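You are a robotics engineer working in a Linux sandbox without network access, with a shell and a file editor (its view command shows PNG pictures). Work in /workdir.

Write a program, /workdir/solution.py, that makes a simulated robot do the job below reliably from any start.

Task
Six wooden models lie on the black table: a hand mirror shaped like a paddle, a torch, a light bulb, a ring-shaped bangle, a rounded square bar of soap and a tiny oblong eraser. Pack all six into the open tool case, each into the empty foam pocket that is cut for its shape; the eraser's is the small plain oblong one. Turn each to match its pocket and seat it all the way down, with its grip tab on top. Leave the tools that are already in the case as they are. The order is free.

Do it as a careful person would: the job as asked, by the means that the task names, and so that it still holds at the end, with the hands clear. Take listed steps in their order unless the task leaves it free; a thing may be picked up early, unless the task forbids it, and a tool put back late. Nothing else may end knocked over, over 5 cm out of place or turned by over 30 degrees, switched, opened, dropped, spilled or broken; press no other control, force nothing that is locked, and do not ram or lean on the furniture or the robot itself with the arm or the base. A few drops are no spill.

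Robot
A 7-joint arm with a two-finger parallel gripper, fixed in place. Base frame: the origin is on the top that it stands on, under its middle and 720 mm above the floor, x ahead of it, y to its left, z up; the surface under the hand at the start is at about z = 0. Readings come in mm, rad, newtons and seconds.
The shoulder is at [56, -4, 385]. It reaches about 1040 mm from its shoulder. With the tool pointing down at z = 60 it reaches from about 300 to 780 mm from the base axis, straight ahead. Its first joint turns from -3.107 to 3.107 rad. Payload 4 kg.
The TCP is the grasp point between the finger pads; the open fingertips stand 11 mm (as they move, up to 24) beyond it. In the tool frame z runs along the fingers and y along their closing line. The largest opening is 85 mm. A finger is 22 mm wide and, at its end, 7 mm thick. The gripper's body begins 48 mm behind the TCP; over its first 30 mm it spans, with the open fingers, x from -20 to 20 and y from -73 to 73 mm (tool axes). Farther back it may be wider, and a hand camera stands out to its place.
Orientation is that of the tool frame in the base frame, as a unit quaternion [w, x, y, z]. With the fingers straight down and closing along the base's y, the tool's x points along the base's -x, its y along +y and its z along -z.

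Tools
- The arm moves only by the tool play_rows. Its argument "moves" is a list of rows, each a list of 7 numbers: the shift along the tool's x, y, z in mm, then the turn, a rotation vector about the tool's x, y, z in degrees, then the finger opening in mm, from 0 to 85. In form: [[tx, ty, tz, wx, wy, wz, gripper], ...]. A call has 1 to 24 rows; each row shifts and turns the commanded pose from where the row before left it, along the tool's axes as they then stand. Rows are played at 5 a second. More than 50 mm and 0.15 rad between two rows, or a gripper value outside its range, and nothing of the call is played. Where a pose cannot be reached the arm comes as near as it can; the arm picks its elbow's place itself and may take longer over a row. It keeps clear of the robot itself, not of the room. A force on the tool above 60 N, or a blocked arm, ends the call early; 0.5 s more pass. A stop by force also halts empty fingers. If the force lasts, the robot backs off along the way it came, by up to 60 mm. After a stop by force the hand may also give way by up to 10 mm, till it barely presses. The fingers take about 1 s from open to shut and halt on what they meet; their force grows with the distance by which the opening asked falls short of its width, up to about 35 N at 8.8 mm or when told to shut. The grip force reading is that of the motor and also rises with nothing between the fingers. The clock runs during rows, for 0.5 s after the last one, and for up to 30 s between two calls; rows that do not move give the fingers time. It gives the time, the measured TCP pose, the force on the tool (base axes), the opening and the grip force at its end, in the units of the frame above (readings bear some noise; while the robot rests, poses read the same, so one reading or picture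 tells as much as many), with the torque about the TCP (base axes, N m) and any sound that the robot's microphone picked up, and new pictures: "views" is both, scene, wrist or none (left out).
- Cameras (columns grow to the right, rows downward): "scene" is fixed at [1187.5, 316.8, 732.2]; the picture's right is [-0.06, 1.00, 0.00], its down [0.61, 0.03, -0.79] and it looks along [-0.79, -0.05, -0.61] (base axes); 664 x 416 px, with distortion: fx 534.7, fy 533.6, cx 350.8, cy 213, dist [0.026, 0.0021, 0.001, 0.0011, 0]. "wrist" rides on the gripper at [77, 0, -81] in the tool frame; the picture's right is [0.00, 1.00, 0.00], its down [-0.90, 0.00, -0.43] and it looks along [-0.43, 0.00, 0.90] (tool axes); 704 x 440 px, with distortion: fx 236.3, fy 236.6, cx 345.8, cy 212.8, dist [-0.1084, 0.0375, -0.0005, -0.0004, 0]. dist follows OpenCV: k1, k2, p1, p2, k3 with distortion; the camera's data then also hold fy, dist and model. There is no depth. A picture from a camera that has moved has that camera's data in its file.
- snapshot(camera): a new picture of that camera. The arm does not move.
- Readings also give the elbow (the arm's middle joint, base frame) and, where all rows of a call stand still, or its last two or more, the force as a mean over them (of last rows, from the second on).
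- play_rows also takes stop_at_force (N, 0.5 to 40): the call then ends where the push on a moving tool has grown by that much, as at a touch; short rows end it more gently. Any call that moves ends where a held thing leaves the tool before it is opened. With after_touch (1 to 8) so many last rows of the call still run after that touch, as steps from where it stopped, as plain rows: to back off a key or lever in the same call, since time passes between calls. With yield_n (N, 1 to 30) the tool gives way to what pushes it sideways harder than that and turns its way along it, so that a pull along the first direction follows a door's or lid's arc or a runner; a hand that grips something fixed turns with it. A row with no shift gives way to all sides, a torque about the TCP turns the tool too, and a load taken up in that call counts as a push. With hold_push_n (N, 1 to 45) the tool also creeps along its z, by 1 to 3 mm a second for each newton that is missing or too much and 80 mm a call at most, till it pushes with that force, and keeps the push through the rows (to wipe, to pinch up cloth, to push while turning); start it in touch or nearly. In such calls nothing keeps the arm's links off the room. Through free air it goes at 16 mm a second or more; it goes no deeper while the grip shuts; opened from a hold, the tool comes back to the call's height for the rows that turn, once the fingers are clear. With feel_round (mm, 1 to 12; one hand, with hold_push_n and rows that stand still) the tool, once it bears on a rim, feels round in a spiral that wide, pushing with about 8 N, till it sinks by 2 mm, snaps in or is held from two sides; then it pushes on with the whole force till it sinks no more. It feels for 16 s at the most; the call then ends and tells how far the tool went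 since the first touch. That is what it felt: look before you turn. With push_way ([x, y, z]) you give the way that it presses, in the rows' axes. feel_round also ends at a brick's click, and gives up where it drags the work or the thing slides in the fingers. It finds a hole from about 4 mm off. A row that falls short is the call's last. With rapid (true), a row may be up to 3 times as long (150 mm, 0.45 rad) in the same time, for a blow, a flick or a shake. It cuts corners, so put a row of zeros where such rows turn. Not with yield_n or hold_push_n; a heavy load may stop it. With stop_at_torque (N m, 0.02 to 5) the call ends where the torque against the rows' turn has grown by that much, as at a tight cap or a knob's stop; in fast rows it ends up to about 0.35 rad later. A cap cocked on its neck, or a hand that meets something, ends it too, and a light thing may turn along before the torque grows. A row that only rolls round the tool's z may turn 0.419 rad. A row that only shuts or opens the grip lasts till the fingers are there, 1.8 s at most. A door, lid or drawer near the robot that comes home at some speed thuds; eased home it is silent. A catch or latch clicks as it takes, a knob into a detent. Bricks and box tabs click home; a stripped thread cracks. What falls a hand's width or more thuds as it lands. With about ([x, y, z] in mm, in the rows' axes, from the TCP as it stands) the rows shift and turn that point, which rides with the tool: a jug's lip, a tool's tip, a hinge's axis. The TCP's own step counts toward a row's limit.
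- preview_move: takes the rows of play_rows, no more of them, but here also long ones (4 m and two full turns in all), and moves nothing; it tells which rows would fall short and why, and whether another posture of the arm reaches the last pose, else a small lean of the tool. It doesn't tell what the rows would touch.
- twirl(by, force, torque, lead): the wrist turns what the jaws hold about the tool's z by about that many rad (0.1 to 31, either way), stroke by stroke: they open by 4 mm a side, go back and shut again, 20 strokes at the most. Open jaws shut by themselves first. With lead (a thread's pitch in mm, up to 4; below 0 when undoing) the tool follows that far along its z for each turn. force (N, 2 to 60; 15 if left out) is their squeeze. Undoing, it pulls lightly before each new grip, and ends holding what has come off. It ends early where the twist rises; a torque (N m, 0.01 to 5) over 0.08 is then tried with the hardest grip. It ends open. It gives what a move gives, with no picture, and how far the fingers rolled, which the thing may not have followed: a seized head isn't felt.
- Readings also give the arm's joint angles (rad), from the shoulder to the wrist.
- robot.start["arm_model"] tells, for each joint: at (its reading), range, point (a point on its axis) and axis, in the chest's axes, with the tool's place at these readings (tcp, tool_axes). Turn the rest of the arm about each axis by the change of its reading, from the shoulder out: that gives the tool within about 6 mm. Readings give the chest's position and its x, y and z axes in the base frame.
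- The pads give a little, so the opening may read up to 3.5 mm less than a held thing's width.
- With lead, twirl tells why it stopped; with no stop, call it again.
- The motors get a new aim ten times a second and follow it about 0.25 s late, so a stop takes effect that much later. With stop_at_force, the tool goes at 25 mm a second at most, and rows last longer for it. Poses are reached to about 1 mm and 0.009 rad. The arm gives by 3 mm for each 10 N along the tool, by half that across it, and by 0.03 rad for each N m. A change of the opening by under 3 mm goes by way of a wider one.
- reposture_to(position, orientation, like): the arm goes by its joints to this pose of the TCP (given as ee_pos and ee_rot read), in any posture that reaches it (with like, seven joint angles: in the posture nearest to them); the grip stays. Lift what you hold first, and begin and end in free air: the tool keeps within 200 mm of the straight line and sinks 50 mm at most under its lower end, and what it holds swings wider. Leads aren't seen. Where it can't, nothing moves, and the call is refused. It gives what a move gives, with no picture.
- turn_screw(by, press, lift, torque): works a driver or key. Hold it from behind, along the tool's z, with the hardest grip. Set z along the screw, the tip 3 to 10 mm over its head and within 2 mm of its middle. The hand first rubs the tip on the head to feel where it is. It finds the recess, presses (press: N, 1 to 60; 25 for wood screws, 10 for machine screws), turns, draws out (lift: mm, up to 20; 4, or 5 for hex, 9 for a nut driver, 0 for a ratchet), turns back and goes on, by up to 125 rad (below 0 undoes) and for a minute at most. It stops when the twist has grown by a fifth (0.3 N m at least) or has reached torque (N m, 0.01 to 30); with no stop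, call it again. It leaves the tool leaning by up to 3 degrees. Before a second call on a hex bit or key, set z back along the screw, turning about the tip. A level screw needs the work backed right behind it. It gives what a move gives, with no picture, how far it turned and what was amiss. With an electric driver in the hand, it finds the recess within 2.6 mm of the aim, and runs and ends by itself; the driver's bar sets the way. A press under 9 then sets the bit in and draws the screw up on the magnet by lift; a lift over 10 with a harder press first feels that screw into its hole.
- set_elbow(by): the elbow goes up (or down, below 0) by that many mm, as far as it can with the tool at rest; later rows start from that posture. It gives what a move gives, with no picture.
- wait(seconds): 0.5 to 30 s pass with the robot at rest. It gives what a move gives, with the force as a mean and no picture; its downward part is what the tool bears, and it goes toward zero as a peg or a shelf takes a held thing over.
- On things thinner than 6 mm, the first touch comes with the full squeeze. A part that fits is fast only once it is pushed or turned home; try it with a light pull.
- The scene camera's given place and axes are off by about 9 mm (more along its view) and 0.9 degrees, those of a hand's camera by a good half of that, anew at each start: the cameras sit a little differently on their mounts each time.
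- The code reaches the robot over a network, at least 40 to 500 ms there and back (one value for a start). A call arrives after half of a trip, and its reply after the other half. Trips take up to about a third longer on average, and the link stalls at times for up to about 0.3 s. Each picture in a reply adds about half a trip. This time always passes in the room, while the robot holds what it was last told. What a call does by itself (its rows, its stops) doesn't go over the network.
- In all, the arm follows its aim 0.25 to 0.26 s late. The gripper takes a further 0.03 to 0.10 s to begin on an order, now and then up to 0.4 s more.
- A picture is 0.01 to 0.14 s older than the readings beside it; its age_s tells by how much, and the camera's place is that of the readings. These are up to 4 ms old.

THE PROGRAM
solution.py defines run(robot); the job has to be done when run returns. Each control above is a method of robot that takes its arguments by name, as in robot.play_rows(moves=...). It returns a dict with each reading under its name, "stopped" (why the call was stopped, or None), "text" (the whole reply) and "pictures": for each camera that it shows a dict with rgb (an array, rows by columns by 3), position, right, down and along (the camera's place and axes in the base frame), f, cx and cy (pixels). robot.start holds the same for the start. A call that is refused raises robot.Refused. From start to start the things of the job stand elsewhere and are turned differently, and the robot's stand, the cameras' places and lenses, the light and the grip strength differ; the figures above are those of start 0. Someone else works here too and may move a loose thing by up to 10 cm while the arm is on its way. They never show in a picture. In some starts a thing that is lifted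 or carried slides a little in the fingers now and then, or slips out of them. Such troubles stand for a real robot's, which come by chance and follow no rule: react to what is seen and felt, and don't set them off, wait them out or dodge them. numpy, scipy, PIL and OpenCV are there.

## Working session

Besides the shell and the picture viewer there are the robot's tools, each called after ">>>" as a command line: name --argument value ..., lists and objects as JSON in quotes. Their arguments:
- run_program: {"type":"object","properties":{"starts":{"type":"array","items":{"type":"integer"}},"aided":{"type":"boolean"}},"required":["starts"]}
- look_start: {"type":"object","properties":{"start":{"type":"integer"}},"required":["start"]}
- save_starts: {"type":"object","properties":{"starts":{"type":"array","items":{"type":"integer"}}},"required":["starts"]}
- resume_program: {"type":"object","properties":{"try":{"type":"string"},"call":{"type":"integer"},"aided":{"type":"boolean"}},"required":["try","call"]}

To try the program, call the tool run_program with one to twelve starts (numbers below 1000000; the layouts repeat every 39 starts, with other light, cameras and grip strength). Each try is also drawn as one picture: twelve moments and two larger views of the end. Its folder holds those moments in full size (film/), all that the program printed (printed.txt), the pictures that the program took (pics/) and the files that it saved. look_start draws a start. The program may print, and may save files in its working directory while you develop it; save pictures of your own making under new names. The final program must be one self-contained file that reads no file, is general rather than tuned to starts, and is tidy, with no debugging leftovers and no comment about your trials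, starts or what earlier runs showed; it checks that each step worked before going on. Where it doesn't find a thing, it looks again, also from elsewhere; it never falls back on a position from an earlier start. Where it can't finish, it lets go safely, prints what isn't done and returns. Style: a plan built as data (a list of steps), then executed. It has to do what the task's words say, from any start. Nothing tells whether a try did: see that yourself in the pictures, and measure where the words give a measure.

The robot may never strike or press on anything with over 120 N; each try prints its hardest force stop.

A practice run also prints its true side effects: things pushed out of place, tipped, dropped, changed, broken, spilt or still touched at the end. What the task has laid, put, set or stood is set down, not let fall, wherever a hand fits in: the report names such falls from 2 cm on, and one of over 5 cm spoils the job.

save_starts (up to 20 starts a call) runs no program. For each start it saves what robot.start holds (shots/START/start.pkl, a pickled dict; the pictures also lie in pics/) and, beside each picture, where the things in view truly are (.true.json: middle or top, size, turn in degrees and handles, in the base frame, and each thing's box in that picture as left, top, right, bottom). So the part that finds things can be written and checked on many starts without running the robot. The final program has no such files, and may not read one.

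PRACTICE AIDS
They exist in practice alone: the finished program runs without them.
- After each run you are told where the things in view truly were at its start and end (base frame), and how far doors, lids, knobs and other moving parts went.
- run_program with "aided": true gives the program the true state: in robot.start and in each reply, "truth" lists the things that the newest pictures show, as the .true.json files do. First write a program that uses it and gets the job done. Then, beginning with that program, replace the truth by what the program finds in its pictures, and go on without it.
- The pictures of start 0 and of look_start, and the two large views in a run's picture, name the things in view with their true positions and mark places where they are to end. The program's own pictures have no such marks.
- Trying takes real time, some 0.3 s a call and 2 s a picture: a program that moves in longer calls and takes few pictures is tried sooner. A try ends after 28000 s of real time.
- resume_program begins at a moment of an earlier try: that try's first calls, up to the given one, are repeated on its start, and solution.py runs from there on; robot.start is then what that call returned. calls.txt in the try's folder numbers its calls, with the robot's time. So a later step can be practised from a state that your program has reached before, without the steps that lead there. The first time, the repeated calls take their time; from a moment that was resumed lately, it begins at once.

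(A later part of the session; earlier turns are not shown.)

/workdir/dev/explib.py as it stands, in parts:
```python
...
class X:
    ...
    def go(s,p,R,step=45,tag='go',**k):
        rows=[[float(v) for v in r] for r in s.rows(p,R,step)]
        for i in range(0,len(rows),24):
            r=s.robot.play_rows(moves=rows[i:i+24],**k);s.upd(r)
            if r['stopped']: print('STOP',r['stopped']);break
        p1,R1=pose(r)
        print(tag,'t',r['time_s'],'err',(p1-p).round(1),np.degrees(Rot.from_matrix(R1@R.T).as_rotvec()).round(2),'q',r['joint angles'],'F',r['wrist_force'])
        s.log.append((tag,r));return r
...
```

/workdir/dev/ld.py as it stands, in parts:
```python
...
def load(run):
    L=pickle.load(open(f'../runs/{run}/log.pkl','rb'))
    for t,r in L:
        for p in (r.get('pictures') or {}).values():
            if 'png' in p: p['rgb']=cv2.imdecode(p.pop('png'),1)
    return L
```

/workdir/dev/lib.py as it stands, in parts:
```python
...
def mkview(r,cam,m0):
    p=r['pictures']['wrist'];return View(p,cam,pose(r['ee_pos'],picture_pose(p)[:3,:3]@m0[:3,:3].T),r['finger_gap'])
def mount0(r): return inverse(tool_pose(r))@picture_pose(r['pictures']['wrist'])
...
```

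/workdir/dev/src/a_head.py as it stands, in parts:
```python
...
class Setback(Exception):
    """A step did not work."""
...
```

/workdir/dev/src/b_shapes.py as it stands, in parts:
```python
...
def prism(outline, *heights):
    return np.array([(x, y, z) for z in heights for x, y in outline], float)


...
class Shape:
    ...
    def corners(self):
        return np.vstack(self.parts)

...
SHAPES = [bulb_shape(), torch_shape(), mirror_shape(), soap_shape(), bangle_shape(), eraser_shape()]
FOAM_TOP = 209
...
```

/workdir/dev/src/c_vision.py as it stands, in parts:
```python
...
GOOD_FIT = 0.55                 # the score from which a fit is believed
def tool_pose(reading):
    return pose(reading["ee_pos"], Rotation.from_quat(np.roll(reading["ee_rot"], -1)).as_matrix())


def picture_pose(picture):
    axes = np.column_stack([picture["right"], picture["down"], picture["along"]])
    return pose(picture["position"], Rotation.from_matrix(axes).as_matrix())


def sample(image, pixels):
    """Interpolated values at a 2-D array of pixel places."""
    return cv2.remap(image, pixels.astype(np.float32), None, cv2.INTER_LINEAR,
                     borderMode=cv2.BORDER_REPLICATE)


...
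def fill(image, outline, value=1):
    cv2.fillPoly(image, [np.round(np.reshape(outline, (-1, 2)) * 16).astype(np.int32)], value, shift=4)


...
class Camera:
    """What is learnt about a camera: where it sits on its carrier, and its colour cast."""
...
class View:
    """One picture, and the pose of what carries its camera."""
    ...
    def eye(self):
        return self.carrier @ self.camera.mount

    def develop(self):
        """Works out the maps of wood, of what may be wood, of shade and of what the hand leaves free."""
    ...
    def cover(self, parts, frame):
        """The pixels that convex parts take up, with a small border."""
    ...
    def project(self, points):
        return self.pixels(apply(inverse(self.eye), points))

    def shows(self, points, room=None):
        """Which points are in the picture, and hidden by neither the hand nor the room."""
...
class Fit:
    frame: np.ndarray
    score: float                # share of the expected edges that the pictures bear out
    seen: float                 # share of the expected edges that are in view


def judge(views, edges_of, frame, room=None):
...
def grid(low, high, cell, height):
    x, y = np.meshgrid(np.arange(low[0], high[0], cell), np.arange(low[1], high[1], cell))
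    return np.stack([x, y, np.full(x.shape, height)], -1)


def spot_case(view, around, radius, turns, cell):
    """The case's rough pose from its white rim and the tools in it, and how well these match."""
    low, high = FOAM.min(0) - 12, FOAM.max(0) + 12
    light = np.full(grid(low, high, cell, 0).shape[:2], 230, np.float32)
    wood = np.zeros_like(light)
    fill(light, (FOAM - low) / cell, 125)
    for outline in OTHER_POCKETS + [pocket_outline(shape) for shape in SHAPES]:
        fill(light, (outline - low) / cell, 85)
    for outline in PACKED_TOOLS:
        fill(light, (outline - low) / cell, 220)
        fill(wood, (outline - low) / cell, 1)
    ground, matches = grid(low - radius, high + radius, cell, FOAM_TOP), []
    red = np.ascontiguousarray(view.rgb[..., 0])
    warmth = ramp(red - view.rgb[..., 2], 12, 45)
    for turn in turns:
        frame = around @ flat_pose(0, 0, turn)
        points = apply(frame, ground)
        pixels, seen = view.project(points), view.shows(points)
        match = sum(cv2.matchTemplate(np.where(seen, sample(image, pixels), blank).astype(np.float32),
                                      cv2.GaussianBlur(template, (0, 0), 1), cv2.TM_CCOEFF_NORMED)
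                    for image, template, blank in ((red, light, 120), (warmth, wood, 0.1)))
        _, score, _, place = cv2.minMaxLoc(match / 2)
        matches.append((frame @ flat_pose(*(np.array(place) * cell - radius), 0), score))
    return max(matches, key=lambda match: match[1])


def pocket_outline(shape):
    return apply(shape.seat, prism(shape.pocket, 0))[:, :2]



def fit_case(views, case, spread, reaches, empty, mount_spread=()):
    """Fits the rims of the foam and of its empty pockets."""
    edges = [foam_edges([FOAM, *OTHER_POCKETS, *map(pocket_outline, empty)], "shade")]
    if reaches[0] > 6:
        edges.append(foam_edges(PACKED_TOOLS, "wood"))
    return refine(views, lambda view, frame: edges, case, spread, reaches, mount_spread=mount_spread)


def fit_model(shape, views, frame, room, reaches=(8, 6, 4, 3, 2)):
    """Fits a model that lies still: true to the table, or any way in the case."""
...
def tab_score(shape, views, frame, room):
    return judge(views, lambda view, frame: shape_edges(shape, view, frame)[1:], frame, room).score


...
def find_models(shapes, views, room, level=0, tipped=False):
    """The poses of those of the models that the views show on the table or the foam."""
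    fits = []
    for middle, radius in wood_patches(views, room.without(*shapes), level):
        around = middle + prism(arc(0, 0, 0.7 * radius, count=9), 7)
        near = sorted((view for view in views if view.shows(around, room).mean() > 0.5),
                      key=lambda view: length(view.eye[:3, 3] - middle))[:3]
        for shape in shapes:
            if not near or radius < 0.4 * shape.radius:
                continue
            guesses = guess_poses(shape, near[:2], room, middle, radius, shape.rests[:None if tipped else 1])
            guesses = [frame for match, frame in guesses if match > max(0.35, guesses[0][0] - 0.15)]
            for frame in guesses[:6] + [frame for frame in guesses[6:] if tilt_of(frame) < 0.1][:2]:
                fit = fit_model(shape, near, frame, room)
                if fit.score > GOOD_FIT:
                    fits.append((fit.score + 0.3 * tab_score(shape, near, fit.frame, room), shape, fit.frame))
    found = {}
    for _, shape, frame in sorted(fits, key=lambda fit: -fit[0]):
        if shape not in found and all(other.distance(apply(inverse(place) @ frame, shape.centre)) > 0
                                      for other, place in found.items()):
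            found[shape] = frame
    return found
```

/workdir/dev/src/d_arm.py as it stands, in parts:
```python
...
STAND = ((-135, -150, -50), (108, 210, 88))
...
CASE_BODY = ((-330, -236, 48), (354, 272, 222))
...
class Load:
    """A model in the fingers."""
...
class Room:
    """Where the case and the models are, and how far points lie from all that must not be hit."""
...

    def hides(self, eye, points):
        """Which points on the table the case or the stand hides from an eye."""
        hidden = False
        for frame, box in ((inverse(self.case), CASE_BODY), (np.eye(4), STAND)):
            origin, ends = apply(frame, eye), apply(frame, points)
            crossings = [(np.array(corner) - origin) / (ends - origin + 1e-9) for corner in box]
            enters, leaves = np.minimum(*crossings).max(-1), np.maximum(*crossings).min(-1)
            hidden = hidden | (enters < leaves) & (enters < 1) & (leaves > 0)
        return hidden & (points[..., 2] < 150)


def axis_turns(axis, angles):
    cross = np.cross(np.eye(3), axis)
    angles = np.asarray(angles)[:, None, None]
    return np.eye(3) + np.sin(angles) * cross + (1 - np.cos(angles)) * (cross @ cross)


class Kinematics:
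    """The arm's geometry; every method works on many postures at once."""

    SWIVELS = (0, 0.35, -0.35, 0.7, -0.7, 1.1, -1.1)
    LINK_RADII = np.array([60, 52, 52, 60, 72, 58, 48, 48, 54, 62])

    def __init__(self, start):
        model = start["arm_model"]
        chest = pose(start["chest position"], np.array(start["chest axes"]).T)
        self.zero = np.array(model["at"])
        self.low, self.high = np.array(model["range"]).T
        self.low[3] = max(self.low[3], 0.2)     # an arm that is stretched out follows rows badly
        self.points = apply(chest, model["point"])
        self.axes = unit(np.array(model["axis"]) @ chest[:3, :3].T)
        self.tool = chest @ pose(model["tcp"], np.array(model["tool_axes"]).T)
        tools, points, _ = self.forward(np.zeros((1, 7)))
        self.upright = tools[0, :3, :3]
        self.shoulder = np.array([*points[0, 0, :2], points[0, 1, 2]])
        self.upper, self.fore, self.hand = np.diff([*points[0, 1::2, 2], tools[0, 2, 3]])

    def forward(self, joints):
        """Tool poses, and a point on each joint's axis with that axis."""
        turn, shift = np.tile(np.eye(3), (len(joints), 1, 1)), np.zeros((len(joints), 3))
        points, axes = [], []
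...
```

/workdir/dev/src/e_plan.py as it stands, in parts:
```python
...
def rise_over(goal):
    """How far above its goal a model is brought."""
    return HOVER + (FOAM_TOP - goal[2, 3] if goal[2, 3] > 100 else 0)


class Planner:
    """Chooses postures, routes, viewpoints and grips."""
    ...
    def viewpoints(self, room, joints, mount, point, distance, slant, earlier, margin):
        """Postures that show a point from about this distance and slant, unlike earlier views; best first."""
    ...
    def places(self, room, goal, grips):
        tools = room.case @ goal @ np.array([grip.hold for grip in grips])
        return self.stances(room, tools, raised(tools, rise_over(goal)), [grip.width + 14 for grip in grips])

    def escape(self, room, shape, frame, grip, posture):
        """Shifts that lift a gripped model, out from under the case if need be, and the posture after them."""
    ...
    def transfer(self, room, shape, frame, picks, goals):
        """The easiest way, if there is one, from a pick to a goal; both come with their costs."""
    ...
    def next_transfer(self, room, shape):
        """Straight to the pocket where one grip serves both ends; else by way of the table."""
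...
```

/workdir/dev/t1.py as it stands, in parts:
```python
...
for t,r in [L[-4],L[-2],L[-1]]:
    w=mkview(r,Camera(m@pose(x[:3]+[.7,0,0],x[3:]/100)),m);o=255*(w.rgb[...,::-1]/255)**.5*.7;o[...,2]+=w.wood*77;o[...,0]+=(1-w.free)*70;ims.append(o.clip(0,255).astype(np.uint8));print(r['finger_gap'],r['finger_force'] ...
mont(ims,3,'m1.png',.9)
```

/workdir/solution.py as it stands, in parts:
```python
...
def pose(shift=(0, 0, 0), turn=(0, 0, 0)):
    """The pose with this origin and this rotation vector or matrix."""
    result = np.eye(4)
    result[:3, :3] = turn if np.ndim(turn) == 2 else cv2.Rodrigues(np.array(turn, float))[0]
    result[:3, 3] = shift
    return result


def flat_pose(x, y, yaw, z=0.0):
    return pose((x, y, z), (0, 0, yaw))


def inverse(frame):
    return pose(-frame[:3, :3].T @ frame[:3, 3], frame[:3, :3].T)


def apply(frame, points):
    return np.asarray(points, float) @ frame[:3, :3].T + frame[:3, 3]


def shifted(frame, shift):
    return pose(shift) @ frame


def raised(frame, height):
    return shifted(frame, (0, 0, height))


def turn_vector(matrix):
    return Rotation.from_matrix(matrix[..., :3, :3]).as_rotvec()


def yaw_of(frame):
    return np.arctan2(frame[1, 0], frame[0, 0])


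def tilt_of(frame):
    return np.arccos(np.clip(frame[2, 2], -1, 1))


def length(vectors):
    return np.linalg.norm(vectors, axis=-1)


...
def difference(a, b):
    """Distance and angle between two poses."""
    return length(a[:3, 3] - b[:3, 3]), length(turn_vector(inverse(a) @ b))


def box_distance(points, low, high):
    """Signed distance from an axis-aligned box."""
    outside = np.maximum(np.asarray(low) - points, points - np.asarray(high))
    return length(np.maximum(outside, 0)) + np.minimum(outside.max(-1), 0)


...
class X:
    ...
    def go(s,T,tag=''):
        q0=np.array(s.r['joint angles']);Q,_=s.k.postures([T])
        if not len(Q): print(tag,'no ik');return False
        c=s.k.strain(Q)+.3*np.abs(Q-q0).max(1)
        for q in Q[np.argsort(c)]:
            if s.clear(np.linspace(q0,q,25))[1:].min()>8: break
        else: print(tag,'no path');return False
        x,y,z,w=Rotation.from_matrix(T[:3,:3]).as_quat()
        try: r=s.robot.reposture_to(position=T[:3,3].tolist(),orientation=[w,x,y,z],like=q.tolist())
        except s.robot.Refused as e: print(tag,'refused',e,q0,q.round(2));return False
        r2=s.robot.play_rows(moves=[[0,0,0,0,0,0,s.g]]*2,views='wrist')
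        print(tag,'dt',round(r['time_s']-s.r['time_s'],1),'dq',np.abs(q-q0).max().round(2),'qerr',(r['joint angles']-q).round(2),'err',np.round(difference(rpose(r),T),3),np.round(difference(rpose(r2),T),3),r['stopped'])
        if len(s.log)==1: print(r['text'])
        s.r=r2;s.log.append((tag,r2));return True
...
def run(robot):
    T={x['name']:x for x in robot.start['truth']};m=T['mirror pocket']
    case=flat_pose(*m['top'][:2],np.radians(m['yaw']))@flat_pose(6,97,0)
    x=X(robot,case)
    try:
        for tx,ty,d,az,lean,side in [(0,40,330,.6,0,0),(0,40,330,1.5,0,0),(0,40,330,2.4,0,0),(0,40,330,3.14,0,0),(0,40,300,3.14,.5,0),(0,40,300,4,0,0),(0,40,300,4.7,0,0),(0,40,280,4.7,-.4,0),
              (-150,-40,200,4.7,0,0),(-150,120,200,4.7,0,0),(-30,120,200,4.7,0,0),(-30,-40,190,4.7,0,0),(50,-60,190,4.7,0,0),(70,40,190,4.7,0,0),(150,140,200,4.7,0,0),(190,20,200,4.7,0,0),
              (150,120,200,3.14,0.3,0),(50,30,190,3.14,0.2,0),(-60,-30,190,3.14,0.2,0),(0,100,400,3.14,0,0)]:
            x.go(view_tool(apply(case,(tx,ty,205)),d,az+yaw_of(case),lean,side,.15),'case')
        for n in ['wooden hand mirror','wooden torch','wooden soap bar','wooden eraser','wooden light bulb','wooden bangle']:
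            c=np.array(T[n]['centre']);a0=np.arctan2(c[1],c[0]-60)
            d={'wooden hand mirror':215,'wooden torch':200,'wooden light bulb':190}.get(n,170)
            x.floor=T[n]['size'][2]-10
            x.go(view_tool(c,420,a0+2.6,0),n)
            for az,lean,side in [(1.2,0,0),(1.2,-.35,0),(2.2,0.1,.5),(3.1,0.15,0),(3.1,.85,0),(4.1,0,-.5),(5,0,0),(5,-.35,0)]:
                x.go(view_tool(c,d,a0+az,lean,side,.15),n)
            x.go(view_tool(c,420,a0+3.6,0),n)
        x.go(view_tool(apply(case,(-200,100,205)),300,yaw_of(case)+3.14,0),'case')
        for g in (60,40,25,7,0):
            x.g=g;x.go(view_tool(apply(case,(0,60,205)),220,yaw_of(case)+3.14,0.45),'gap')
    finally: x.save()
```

```bash
cd /workdir/dev; export OMP_NUM_THREADS=1 OPENBLAS_NUM_THREADS=1
python - <<'EOF'
p='src/c_vision.py';s=open(p).read()
s=s.replace('''                    fits.append((fit.score + 0.3 * tab_score(shape, near, fit.frame, room), shape, fit.frame))''','''                    merit = 0.3 * tab_score(shape, near, fit.frame, room) + 0.05 * (tilt_of(fit.frame) < 0.15)
                    fits.append((fit.score + merit, shape, fit.frame))''')
s=s.replace('''def pocket_outline(shape):
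    return apply(shape.seat, prism(shape.pocket, 0))[:, :2]


''','')
open(p,'w').write(s)
p='src/b_shapes.py';s=open(p).read()
s+='''

def pocket_outline(shape):
    return apply(shape.seat, prism(shape.pocket, 0))[:, :2]

'''
open(p,'w').write(s)
p='src/d_arm.py';s=open(p).read()
a=s.index('    def hides');b=s.index('def axis_turns')
s=s[:a]+'''    def hides(self, eye, points):
        """Which points are hidden from an eye: on the table by the case or stand, in a pocket by the foam."""
        behind = False
        for frame, box in ((np.eye(4), STAND), (inverse(self.case), CASE_BODY)):
            origin, ends = apply(frame, eye), apply(frame, points)
            rays = ends - origin + 1e-9
            crossings = [(np.array(corner) - origin) / rays for corner in box]
            enters, leaves = np.minimum(*crossings).max(-1), np.maximum(*crossings).min(-1)
            behind = behind | (enters < leaves) & (enters < 1) & (leaves > 0)
        on_foam = origin + rays * (FOAM_TOP - origin[..., 2:]) / rays[..., 2:]
        cells = np.clip(np.round(on_foam) + 300, 0, 599).astype(int)
        sunk = (ends[..., 2] < FOAM_TOP - 2) & (pocket_map()[cells[..., 1], cells[..., 0]] == 0)
        return behind & ((box_distance(ends, *CASE_BODY) > 0) | sunk)

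    def level_under(self, point):
        """The height of the foam or of the table, whichever lies under a point."""
        x, y, _ = apply(inverse(self.case), point)
        return FOAM_TOP if point[2] > 100 and box_distance(np.array([x, y, 100]), *CASE_BODY) < 0 else 0

    def is_seated(self, shape):
        """Whether a model was last seen all the way down in its pocket, tab on top."""
        if shape not in self.models:
            return False
        frame = inverse(self.case) @ self.models[shape]
        spine = [*(shape.corners[[shape.corners[:, 0].argmin(), shape.corners[:, 0].argmax()]] * (1, 0, 1)),
                 shape.tab[:3, 3]]
        points = shape.corners if shape.axle is None else spine
        sunk = np.abs(apply(frame, points) - apply(shape.seat, points))[:, 2].max() < 4.5
        return sunk and any(np.less(difference(frame, seat), (15, 0.26)).all() for seat in shape.seats)


@cache
def pocket_map():
    """The six pockets, at one cell a mm, with the case's origin in the middle."""
    cells = np.zeros((600, 600), np.uint8)
    for shape in SHAPES:
        fill(cells, pocket_outline(shape) + 300)
    return cells


'''+s[b:]
open(p,'w').write(s)
EOF
cat > src/f_job.py <<'EOF'

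# --------------------------------------------------------------------------------- the robot

class Arm:
    """Drives the robot and keeps its latest reading."""

    STILL = [0.0] * 6

    def __init__(self, robot):
        self.robot, self.reading, self.opening = robot, robot.start, 85
        self.kinematics = Kinematics(robot.start)
        self.given_mount = inverse(self.tool) @ picture_pose(robot.start["pictures"]["wrist"])
        self.camera = Camera(self.given_mount)

    @property
    def tool(self):
        return tool_pose(self.reading)

    @property
    def joints(self):
        return np.array(self.reading["joint angles"])

    @property
    def gap(self):
        return self.reading["finger_gap"]

    def play(self, rows, **options):
        """Plays rows with the fingers as last told; True if nothing stopped them."""
        moves = [[*map(float, row), float(self.opening)] for row in rows]
        self.reading = self.robot.play_rows(moves=moves, **options)
        return not self.reading["stopped"]

    def set_fingers(self, opening):
        if opening != self.opening:
            self.opening = min(opening, 85)
            self.play([self.STILL] * 2)

    def glide(self, target, step=8, **options):
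        """Moves the tool straight to a pose, by this many mm a row; True if nothing stopped it."""
        way = inverse(self.tool) @ target
        shift, turn = way[:3, 3], turn_vector(way)
        count = 1 + int(max(length(shift), 150 * length(turn)) / step)
        track = [pose(share * shift, share * turn) for share in np.linspace(0, 1, count + 1)]
        moves = [inverse(a) @ b for a, b in itertools.pairwise(track)]
        rows = [[*move[:3, 3], *np.degrees(turn_vector(move))] for move in moves] + [self.STILL]
        return all(self.play(rows[k:k + 24], **options) for k in range(0, len(rows), 24))

    def swing(self, joints):
        """Goes a short way by the joints; True if nothing stopped it."""
        tool = self.kinematics.forward(joints[None])[0][0]
        orientation = np.roll(Rotation.from_matrix(tool[:3, :3]).as_quat(), 1)
        try:
            self.reading = self.robot.reposture_to(position=tool[:3, 3].tolist(),
                                                   orientation=orientation.tolist(), like=joints.tolist())
        except self.robot.Refused:
            return self.glide(tool, 15)
        return not self.reading["stopped"]

    def wrist_view(self):
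        self.play([self.STILL], views="wrist")
        picture = self.reading["pictures"]["wrist"]
        carrier = pose(self.reading["ee_pos"], picture_pose(picture)[:3, :3] @ self.given_mount[:3, :3].T)
        return View(picture, self.camera, carrier, self.gap)

    def scene_view(self):
        picture = self.robot.snapshot(camera="scene")["pictures"]["scene"]
        return View(picture, Camera(np.eye(4)), picture_pose(picture))


# ----------------------------------------------------------------------------------- the job

# Places to look at, in the case's frame.
FOAM_MIDDLE = (20, 40, FOAM_TOP)
TABLE_SPOTS = [(60, 560, 0), (-40, 430, 0), (-250, 580, 0), (-470, 330, 0)]
OUTER_SPOTS = [(-520, 650, 0), (-500, 120, 0), (-200, 780, 0), (180, 760, 0), (240, 380, 0), (-200, 330, 0)]


class Job:
    """The steps of the job. Each raises Setback if it has not worked."""

    def __init__(self, robot):
        self.arm = Arm(robot)
        self.planner = Planner(self.arm.kinematics)
        self.room = self.load = self.transfer = self.way_back = None
        self.close_views = []
        self.lost_at = {}

    # Moving and looking

    def travel(self, goals):
        """Goes to the first of these postures to which there is a clear route."""
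        routes = (self.planner.route(self.room, self.arm.joints, goal, self.arm.gap, self.load) for goal in goals)
        route = next((route for route in routes if route is not None), None)
        if route is None:
            raise Setback("the arm finds no clear way")
        for start, end in itertools.pairwise(route):
            for joints in np.linspace(start, end, 2 + int(np.abs(end - start).max() / 0.8))[1:]:
                self.check_move(self.arm.swing(joints))

    def check_move(self, finished):
        if self.load and self.arm.gap < min(1.0, self.transfer.grip.width - 4):
            shape, self.load = self.load.shape, None
            self.lost_at[shape] = self.arm.tool[:3, 3]
            raise Setback("it slipped out of the fingers")
        if not finished:
            raise Setback(f"the arm was stopped ({self.arm.reading['stopped']})")

    def look(self, point, distance, slants, earlier=(), margin=25):
        """The earlier views and, for each slant from the vertical, a new one of the point."""
        views = list(earlier)
        for slant in slants:
            self.travel(self.planner.viewpoints(self.room, self.arm.joints, self.arm.camera.mount, point,
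                                                distance, slant, views, margin)[:60:5])
            views.append(self.arm.wrist_view())
        return views

    def take_stock(self, views, level, wanted, tipped):
        """Finds the wanted models in the views, and others that have plainly left their places."""
        for shape, frame in self.room.models.items():
            if shape not in wanted and not level and frame[2, 3] < 100:
                fit = judge(views, partial(shape_edges, shape), frame, self.room)
                if fit.seen > 0.8 and fit.score < 0.3:
                    wanted = [*wanted, shape]
        found = find_models(wanted, views, self.room, level, tipped)
        self.room.models.update(found)
        return found

    def missing(self):
        return [shape for shape in SHAPES if shape not in self.room.models]

    def unpacked(self):
        return [shape for shape in SHAPES if not (self.room and self.room.is_seated(shape))]

    # Finding the case and the models

    def spot_case(self):
        """Finds the case roughly, in the fixed camera's picture or else in the hand's."""
        for take_view in (self.arm.scene_view, self.arm.wrist_view):
            view = take_view()
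            case, match = spot_case(view, flat_pose(400, 0, 0), 850, np.radians(np.arange(0, 360, 5)), 8)
            if match > 0.35:
                case = fit_case([view], case, (20, 20, 0.1, 1e-3, 1e-3, 0.05), (10, 8, 5), SHAPES).frame
                self.room = Room(case, self.room.models if self.room else ())
                return
        raise Setback("the case is not in sight")

    def measure_case(self):
        """Measures the case from several sides, and with it the hand camera's mount and colour cast."""
        self.arm.set_fingers(85)
        views = self.look(apply(self.room.case, FOAM_MIDDLE), 380, [0.25], margin=70)
        self.room.case, match = spot_case(views[0], self.room.case, 100, np.radians(np.arange(-6, 7, 1.5)), 4)
        if match < 0.35:
            raise Setback("the hand's camera does not find the case")
        views = self.look(apply(self.room.case, FOAM_MIDDLE), 290, [0.55, 0.15, 0.55], views, margin=40)
        foam = apply(self.room.case, grid((-300, 195), (330, 240), 10, FOAM_TOP))
        red, _, blue = np.median(np.vstack([sample(view.rgb, view.project(foam))[view.shows(foam)]
                                            for view in views]), 0)
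        self.arm.camera.blue_gain = red / blue
        for view in views:
            view.develop()
        for reaches in ((14, 12, 10, 8, 6), (4, 3, 2, 2)):
            fit = fit_case(views, self.room.case, (10, 10, 1, 0.004, 0.004, 0.05), reaches, self.unpacked(),
                           mount_spread=(5, 5, 6, 0.01, 0.01, 0.01))
            self.room.case = fit.frame
        if fit.score < GOOD_FIT:
            self.arm.camera.mount = self.arm.given_mount
            raise Setback("the pockets do not match the pictures")

    def survey_table(self):
        views = []
        for count, spot in enumerate(TABLE_SPOTS + OUTER_SPOTS, 1):
            views += self.look(apply(self.room.case, spot), 430, [0.3], views[-1:])[-1:]
            if count >= len(TABLE_SPOTS) and count % 2 == 0:
                self.take_stock(views, 0, self.missing(), tipped=False)
                self.take_stock(views, 0, self.missing(), tipped=True)
                if not self.missing():
                    return

    def search(self, shape):
        """Looks for a model that is not where it was: near there first, then everywhere."""
        points = list(apply(self.room.case, [*TABLE_SPOTS, FOAM_MIDDLE, *OUTER_SPOTS]))
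        if shape in self.lost_at:
            last = self.lost_at[shape]
            points = [last, *sorted(points, key=lambda point: length((point - last)[:2]))]
        for point in points:
            if shape in self.room.models:
                return
            self.arm.set_fingers(85)
            level = self.room.level_under(point)
            self.take_stock(self.look((*point[:2], level), 370, [0.25, 0.5]), level, [shape], tipped=True)
        if shape not in self.room.models:
            raise Setback("it is nowhere to be seen")

    def inspect(self, shape):
        """Measures a model from close by."""
        point = self.lost_at[shape] = apply(self.room.models[shape], shape.centre)
        self.arm.set_fingers(85)
        self.close_views = []
        for slants in ([0.5, 0.6], [0.3]):
            self.close_views = self.look(point, 185 + 0.4 * shape.radius, slants, self.close_views)
            if shape in self.take_stock(self.close_views, self.room.level_under(point), [shape], tipped=True):
                return
        del self.room.models[shape]
        raise Setback("it is no longer where it was")

    # Moving one model

    def choose_grip(self, shape):
        self.transfer = self.planner.next_transfer(self.room, shape)
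        if not self.transfer:
            raise Setback("no grip on it can be reached")

    def approach(self, shape):
        """Brings the open fingers in front of the model and sees that it is still there."""
        self.arm.set_fingers(self.transfer.grip.opening)
        self.travel([self.transfer.ready])
        view, frame = self.arm.wrist_view(), self.room.models[shape]
        fit = fit_model(shape, [view], frame, self.room)
        if fit.score < GOOD_FIT or length(apply(fit.frame, shape.centre) - apply(frame, shape.centre)) > 5:
            raise Setback("it has been moved")
        self.room.models[shape] = fit_model(shape, [view, *self.close_views], frame, self.room).frame

    def grasp(self, shape):
        grip = self.transfer.grip
        self.check_move(self.arm.glide(self.room.models[shape] @ grip.reach, 5, stop_at_force=12))
        self.arm.set_fingers(0)
        if not max(grip.width - 6, 1) < self.arm.gap < grip.width + 3:
            width = self.arm.gap
            self.arm.set_fingers(grip.opening)
            raise Setback(f"the fingers shut to {width:.0f} mm instead of {grip.width:.0f} mm")
        self.load = Load(shape, grip.hold)
        del self.room.models[shape]

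    def lift(self, shape):
        tool, shifts = self.arm.tool, self.transfer.escape
        self.way_back = inverse(self.room.case) @ shifted(tool @ inverse(self.load.hold), shifts[-1] * (1, 1, 0))
        for shift in shifts if shifts[-1][:2].any() else shifts[-1:]:
            self.check_move(self.arm.glide(shifted(tool, shift)))
        self.measure_load(self.arm.wrist_view())

    def measure_load(self, view):
        """Sees how the model sits in the fingers, where it can only slide and swing between the pads."""
        shape, pads = self.load.shape, view.carrier @ pose((0, 0, 16))
        fits = []
        for x, z, swing in [(0, 0, 0), *itertools.product((0, -8, 8), (0, 6), (-0.2, 0.2, -0.5, 0.5))]:
            axes = pads @ pose((x, 0, z), (0, swing, 0))
            frame = axes @ inverse(pads) @ view.carrier @ inverse(self.load.hold)
            fits.append(refine([view], partial(shape_edges, shape), frame, (3, 0.7, 3, 0.012, 0.1, 0.015),
                               (12, 10, 6, 4, 3, 3), axes, self.room))
            if fits[0].score > 0.7:
                break
        fit = max(fits, key=lambda fit: fit.score)
        if fit.score > 0.4:
            self.load.hold = inverse(fit.frame) @ view.carrier
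        return fit.score > 0.4

    def carry(self, shape):
        self.travel([self.transfer.hover])

    def tool_over_goal(self, height):
        return raised(self.room.case @ self.transfer.goal @ self.load.hold, height)

    def align(self, shape):
        """Brings the model just over its goal, measuring it and the pockets in the same pictures."""
        views = []
        for _ in range(4):
            view = self.arm.wrist_view()
            self.check_move(True)
            seen = self.measure_load(view)
            view.free &= ~view.cover(shape.parts, view.carrier @ inverse(self.load.hold))
            views.append(view)
            if self.transfer.goal[2, 3] > 100:
                fit = fit_case(views, self.room.case, (1.5, 1.5, 0.2, 5e-4, 5e-4, 0.004), (6, 4, 3), self.unpacked())
                self.room.case = fit.frame
            target = self.tool_over_goal(rise_over(self.transfer.goal) - HOVER + 6)
            settled = seen and np.less(difference(self.arm.tool, target), (3, 0.04)).all()
            self.check_move(self.arm.glide(target, 5, stop_at_force=10))
            if settled:
                return
        raise Setback("it does not sit steadily in the fingers")

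    def lower(self, shape):
        """Lowers the model till it stands."""
        if self.arm.glide(self.tool_over_goal(8), 2.5, stop_at_force=5):
            self.arm.glide(self.tool_over_goal(-5), 1, stop_at_force=4)
        self.check_move(True)
        short = self.arm.tool[2, 3] - self.tool_over_goal(0)[2, 3]
        if short > 5:
            raise Setback(f"it stopped {short:.0f} mm too high")

    def release(self, shape):
        self.room.models[shape] = self.arm.tool @ inverse(self.load.hold)
        self.load = None
        self.arm.set_fingers(self.transfer.grip.width + 14)
        self.check_move(self.arm.glide(raised(self.arm.tool, rise_over(self.transfer.goal))))

    def confirm(self, shape):
        """Sees from two sides how the model has come to lie."""
        frame = self.room.models[shape]
        if frame[2, 3] > 100:
            self.arm.set_fingers(85)
            views = self.look(apply(frame, shape.centre), 200, [0.5], [self.arm.wrist_view()])
            fit = fit_model(shape, views, frame, self.room)
            self.room.models[shape] = fit.frame
            if fit.score < GOOD_FIT:
                self.lost_at[shape] = self.room.models.pop(shape)[:3, 3]
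            if not self.room.is_seated(shape):
                raise Setback("it is not all the way down in its pocket")

    def recover(self):
        """After a setback: sets down what is held and backs away."""
        if self.load:
            shape = self.load.shape
            self.arm.glide(raised(self.arm.tool, -300), 3, stop_at_force=5)
            self.release(shape)
        else:
            self.arm.glide(self.arm.tool @ STANDOFF)


MOVE_MODEL = [Job.search, Job.inspect, Job.choose_grip, Job.approach, Job.grasp, Job.lift, Job.carry,
              Job.align, Job.lower, Job.release, Job.confirm]


def run(robot):
    job = Job(robot)
    job.spot_case()
    job.measure_case()
    job.survey_table()
    for shape in SHAPES:
        for attempt in range(4):
            try:
                for step in MOVE_MODEL:
                    getattr(job, step.__name__)(shape)
            except Setback as setback:
                print(shape.name, step.__name__, setback)
                job.recover()
            if job.room.is_seated(shape):
                break
    print("not packed:", [shape.name for shape in job.unpacked()])
EOF
cat > wrap.py <<'EOF'


# ======================================================================= development wrapper
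import pickle as _pickle, time as _time, traceback as _tb
_NAMES={'mirror':'wooden hand mirror','torch':'wooden torch','soap':'wooden soap bar','eraser':'wooden eraser','bulb':'wooden light bulb','bangle':'wooden bangle'}
_MID={'mirror':18,'torch':29,'soap':19.5,'eraser':15.5,'bulb':38,'bangle':16}
_LOG=[];_TXT=[]
def _note(*a): _TXT.append(f'[{len(_LOG)-1}] '+' '.join(map(str,a)))
def _r(v,n=1): return np.round(np.asarray(v,float),n).tolist()
def _err(A,B):
    D=inverse(B)@A;return _r(np.r_[D[:3,3],np.degrees(turn_vector(D))])
def _truth(name):
    for _,_,r in _LOG[::-1]:
        if r.get('pictures'):
            return next((x for x in r.get('truth') or [] if x['name']==name),None)
def _vs(shape,F):
    t=_truth(_NAMES[shape.name]);c=apply(F,(0,0,_MID[shape.name]))
    if not t: return f'at {_r(c,0)} yaw {np.degrees(yaw_of(F)):.0f} tilt {np.degrees(tilt_of(F)):.1f}'
    return f"est-true {_r(c-t['centre'])} yaw {(np.degrees(yaw_of(F))-t['yaw']+45)%90-45:.1f} tilt {np.degrees(tilt_of(F)):.1f}/{t['tilt']} true {t['centre']} z {t['foot_top_z']}"
class _Rec:
    def __init__(s,robot): s._r=robot;s.start=robot.start;s.Refused=robot.Refused;s._keep('start',{},robot.start)
    def _keep(s,n,k,r):
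        r=dict(r);r['pictures']={c:{**{a:b for a,b in p.items() if a!='rgb'},'png':cv2.imencode('.png',np.asarray(p['rgb']))[1]} for c,p in (r.get('pictures') or {}).items()}
        _LOG.append((n,k,r))
    def __getattr__(s,n):
        def f(**k):
            try: r=getattr(s._r,n)(**k)
            except s.Refused as e:
                _LOG.append((n,k,{'refused':str(e)}));_note('REFUSED',n,e);raise
            s._keep(n,k,r)
            if r.get('stopped'): _note('stopped',n,r['stopped'],'F',r.get('wrist_force'),'gap',r.get('finger_gap'))
            if n=='reposture_to' and np.abs(np.subtract(r['joint angles'],k['like'])).max()>.15: _note('QERR',_r(np.subtract(r['joint angles'],k['like']),2))
            return r
        return f
def _spy(name,after=None):
    g=getattr(Job,name)
    def f(job,*a,**k):
        t=_time.process_time()
        try: out=g(job,*a,**k)
        except Setback as e: _note('SETBACK',name,e);raise
        _note(name,a[0].name if a and isinstance(a[0],Shape) else '',f"t={job.arm.reading['time_s']:.0f} cpu={_time.process_time()-t:.1f}",after(job,*a) if after else '')
        return out
    f.__name__=name;setattr(Job,name,f);return f
def _case(job):
    t=_truth('mirror pocket')
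    return (_err(job.room.case,flat_pose(*t['top'][:2],np.radians(t['yaw']))@flat_pose(6,96.8,0)) if t else _err(job.room.case,np.eye(4))),'mount',_err(job.arm.camera.mount,job.arm.given_mount)
def _model(job,sh): return _vs(sh,job.room.models[sh]) if sh in job.room.models else None
def _grip(job,sh):
    t=job.transfer;g=t.grip;h=inverse(sh.tab)@g.hold
    return f"w={g.width:.0f} lean={np.degrees(np.arcsin(h[2,0])):.0f} twist={difference(g.hold,g.reach)[1]:.1f} esc={_r(t.escape[-1],0)} goal={_r(t.goal[:3,3],0)} ready={_r(t.ready)} hover={_r(t.hover)}"
_SP={'spot_case':_case,'measure_case':_case,'survey_table':lambda j:[s.name for s in j.missing()],'inspect':_model,'choose_grip':_grip,'approach':_model,
 'grasp':lambda j,s:(j.arm.gap,j.arm.reading['finger_force'],j.arm.reading['wrist_force']),
 'measure_load':lambda j,v:(_err(inverse(j.load.hold)@j.transfer.grip.hold@pose((0,0,16)),pose((0,0,16))),_vs(j.load.shape,v.carrier@inverse(j.load.hold)),j.arm.gap,round(float(_LAST[0]),2)),
 'align':lambda j,s:(_case(j)[0],round(float(_LAST[0]),2)),'lower':lambda j,s:(_err(j.arm.tool@inverse(j.load.hold),j.room.case@j.transfer.goal),j.arm.reading['wrist_force']),
 'confirm':lambda j,s:(_model(j,s),'seat',_err(j.room.models[s],j.room.case@j.transfer.goal),round(float(_LAST[0]),2)),'recover':None}
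_NEW={n:_spy(n,a) for n,a in _SP.items() if hasattr(Job,n)}
for _t in globals().get('PLAN',[]): _t.steps[:]=[_NEW.get(s.__name__,s) for s in _t.steps]
_LAST=[0];_refine=refine
def refine(*a,**k):
    f=_refine(*a,**k);_LAST[0]=f.score;return f
_run=run
def run(robot):
    try: _run(_Rec(robot))
    except Exception: _note(_tb.format_exc());print(_tb.format_exc()[-600:])
    finally:
        _pickle.dump(_LOG,open('log.pkl','wb'));open('notes.txt','w').write('\n'.join(_TXT)+'\n')
EOF
cat > build.sh <<'EOF'
#!/bin/bash
cd /workdir/dev; cat src/*.py > ../solution.py; [ "$1" = final ] || cat wrap.py >> ../solution.py; cd ..; python -c "import solution"; rm -rf __pycache__; wc -l solution.py
EOF
chmod +x build.sh; ./build.sh
```

```text
1517 solution.py
```

>>> run_program --starts '[0]' --aided true

```text
start 0: the program ran to its end; ended at 572 s after 233 calls; force stops 0; side effects: none; picture: runs/005_start0/film.png
truly, at the start (base frame, mm): wooden hand mirror middle [505.0, 382.0, 18.0], turned 18.0 degrees; mirror pocket top [494.0, -97.0, 189.0], turned 0.0 degrees; wooden bangle middle [144.0, 363.0, 16.0], turned 130.0 degrees; bangle pocket top [486.0, -2.0, 191.0], turned 60.0 degrees; wooden eraser middle [319.0, 531.0, 16.0], turned 84.0 degrees; eraser pocket top [404.0, -47.0, 193.0], turned -90.0 degrees; wooden soap bar middle [381.0, 700.0, 20.0], turned -30.0 degrees; soap pocket top [580.0, -1.0, 185.0], turned -90.0 degrees; wooden light bulb middle [288.0, 346.0, 38.0], turned 133.0 degrees; bulb pocket top [571.0, 79.0, 165.0], turned -128.0 degrees; wooden torch middle [599.0, 609.0, 29.0], turned 18.0 degrees; torch pocket top [642.0, 156.0, 173.0], turned 180.0 degrees; large wooden spanner middle [388.0, 82.0,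 211.0], turned 1.0 degrees; wooden perfume bottle middle [307.0, -54.0, 209.0], turned 92.0 degrees; perfume bottle cap middle [307.0, -91.0, 197.0], turned 90.0 degrees; wooden screwdriver middle [376.0, 155.0, 205.0], turned 180.0 degrees
truly, at the end (base frame, mm): wooden hand mirror middle [494.0, -98.0, 207.0], turned 0.0 degrees; mirror pocket top [494.0, -97.0, 189.0], turned 0.0 degrees; wooden bangle middle [487.0, -3.0, 207.0], turned 60.0 degrees; bangle pocket top [486.0, -2.0, 191.0], turned 60.0 degrees; wooden eraser middle [405.0, -48.0, 208.0], turned 90.0 degrees; eraser pocket top [404.0, -47.0, 193.0], turned -90.0 degrees; wooden soap bar middle [580.0, -2.0, 204.0], turned 180.0 degrees; soap pocket top [580.0, -1.0, 185.0], turned -90.0 degrees; wooden light bulb middle [574.0, 78.0, 203.0], turned -128.0 degrees; wooden torch middle [642.0, 156.0, 201.0], turned -180.0 degrees; torch pocket top [642.0, 156.0, 173.0], turned 180.0 degrees; wooden perfume bottle middle [307.0, -54.0, 209.0], turned 92.0 degrees; perfume bottle cap middle [307.0, -91.0, 197.0], turned 90.0 degrees; large wooden spanner middle [388.0, 82.0, 211.0], turned 1.0 degrees; near stay arm middle [188.0, -94.0, 262.0], turned to -0.0 degrees (shut -4.0, open 175.0); tool case middle [513.0, 23.0, 135.0], turned -90.0 degrees
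truly, parts that move: near case latch turns from 0 (shut) to 176 (open) degrees: 176 at the start, 176 to 176 on the way, 176 at the end; far case latch turns from 0 (shut) to 176 (open) degrees: 176 at the start, 176 to 176 on the way, 176 at the end; near stay arm turns from -4 (shut) to 175 (open) degrees: -0 at the start, -0 to -0 on the way, -0 at the end
not packed: []
```

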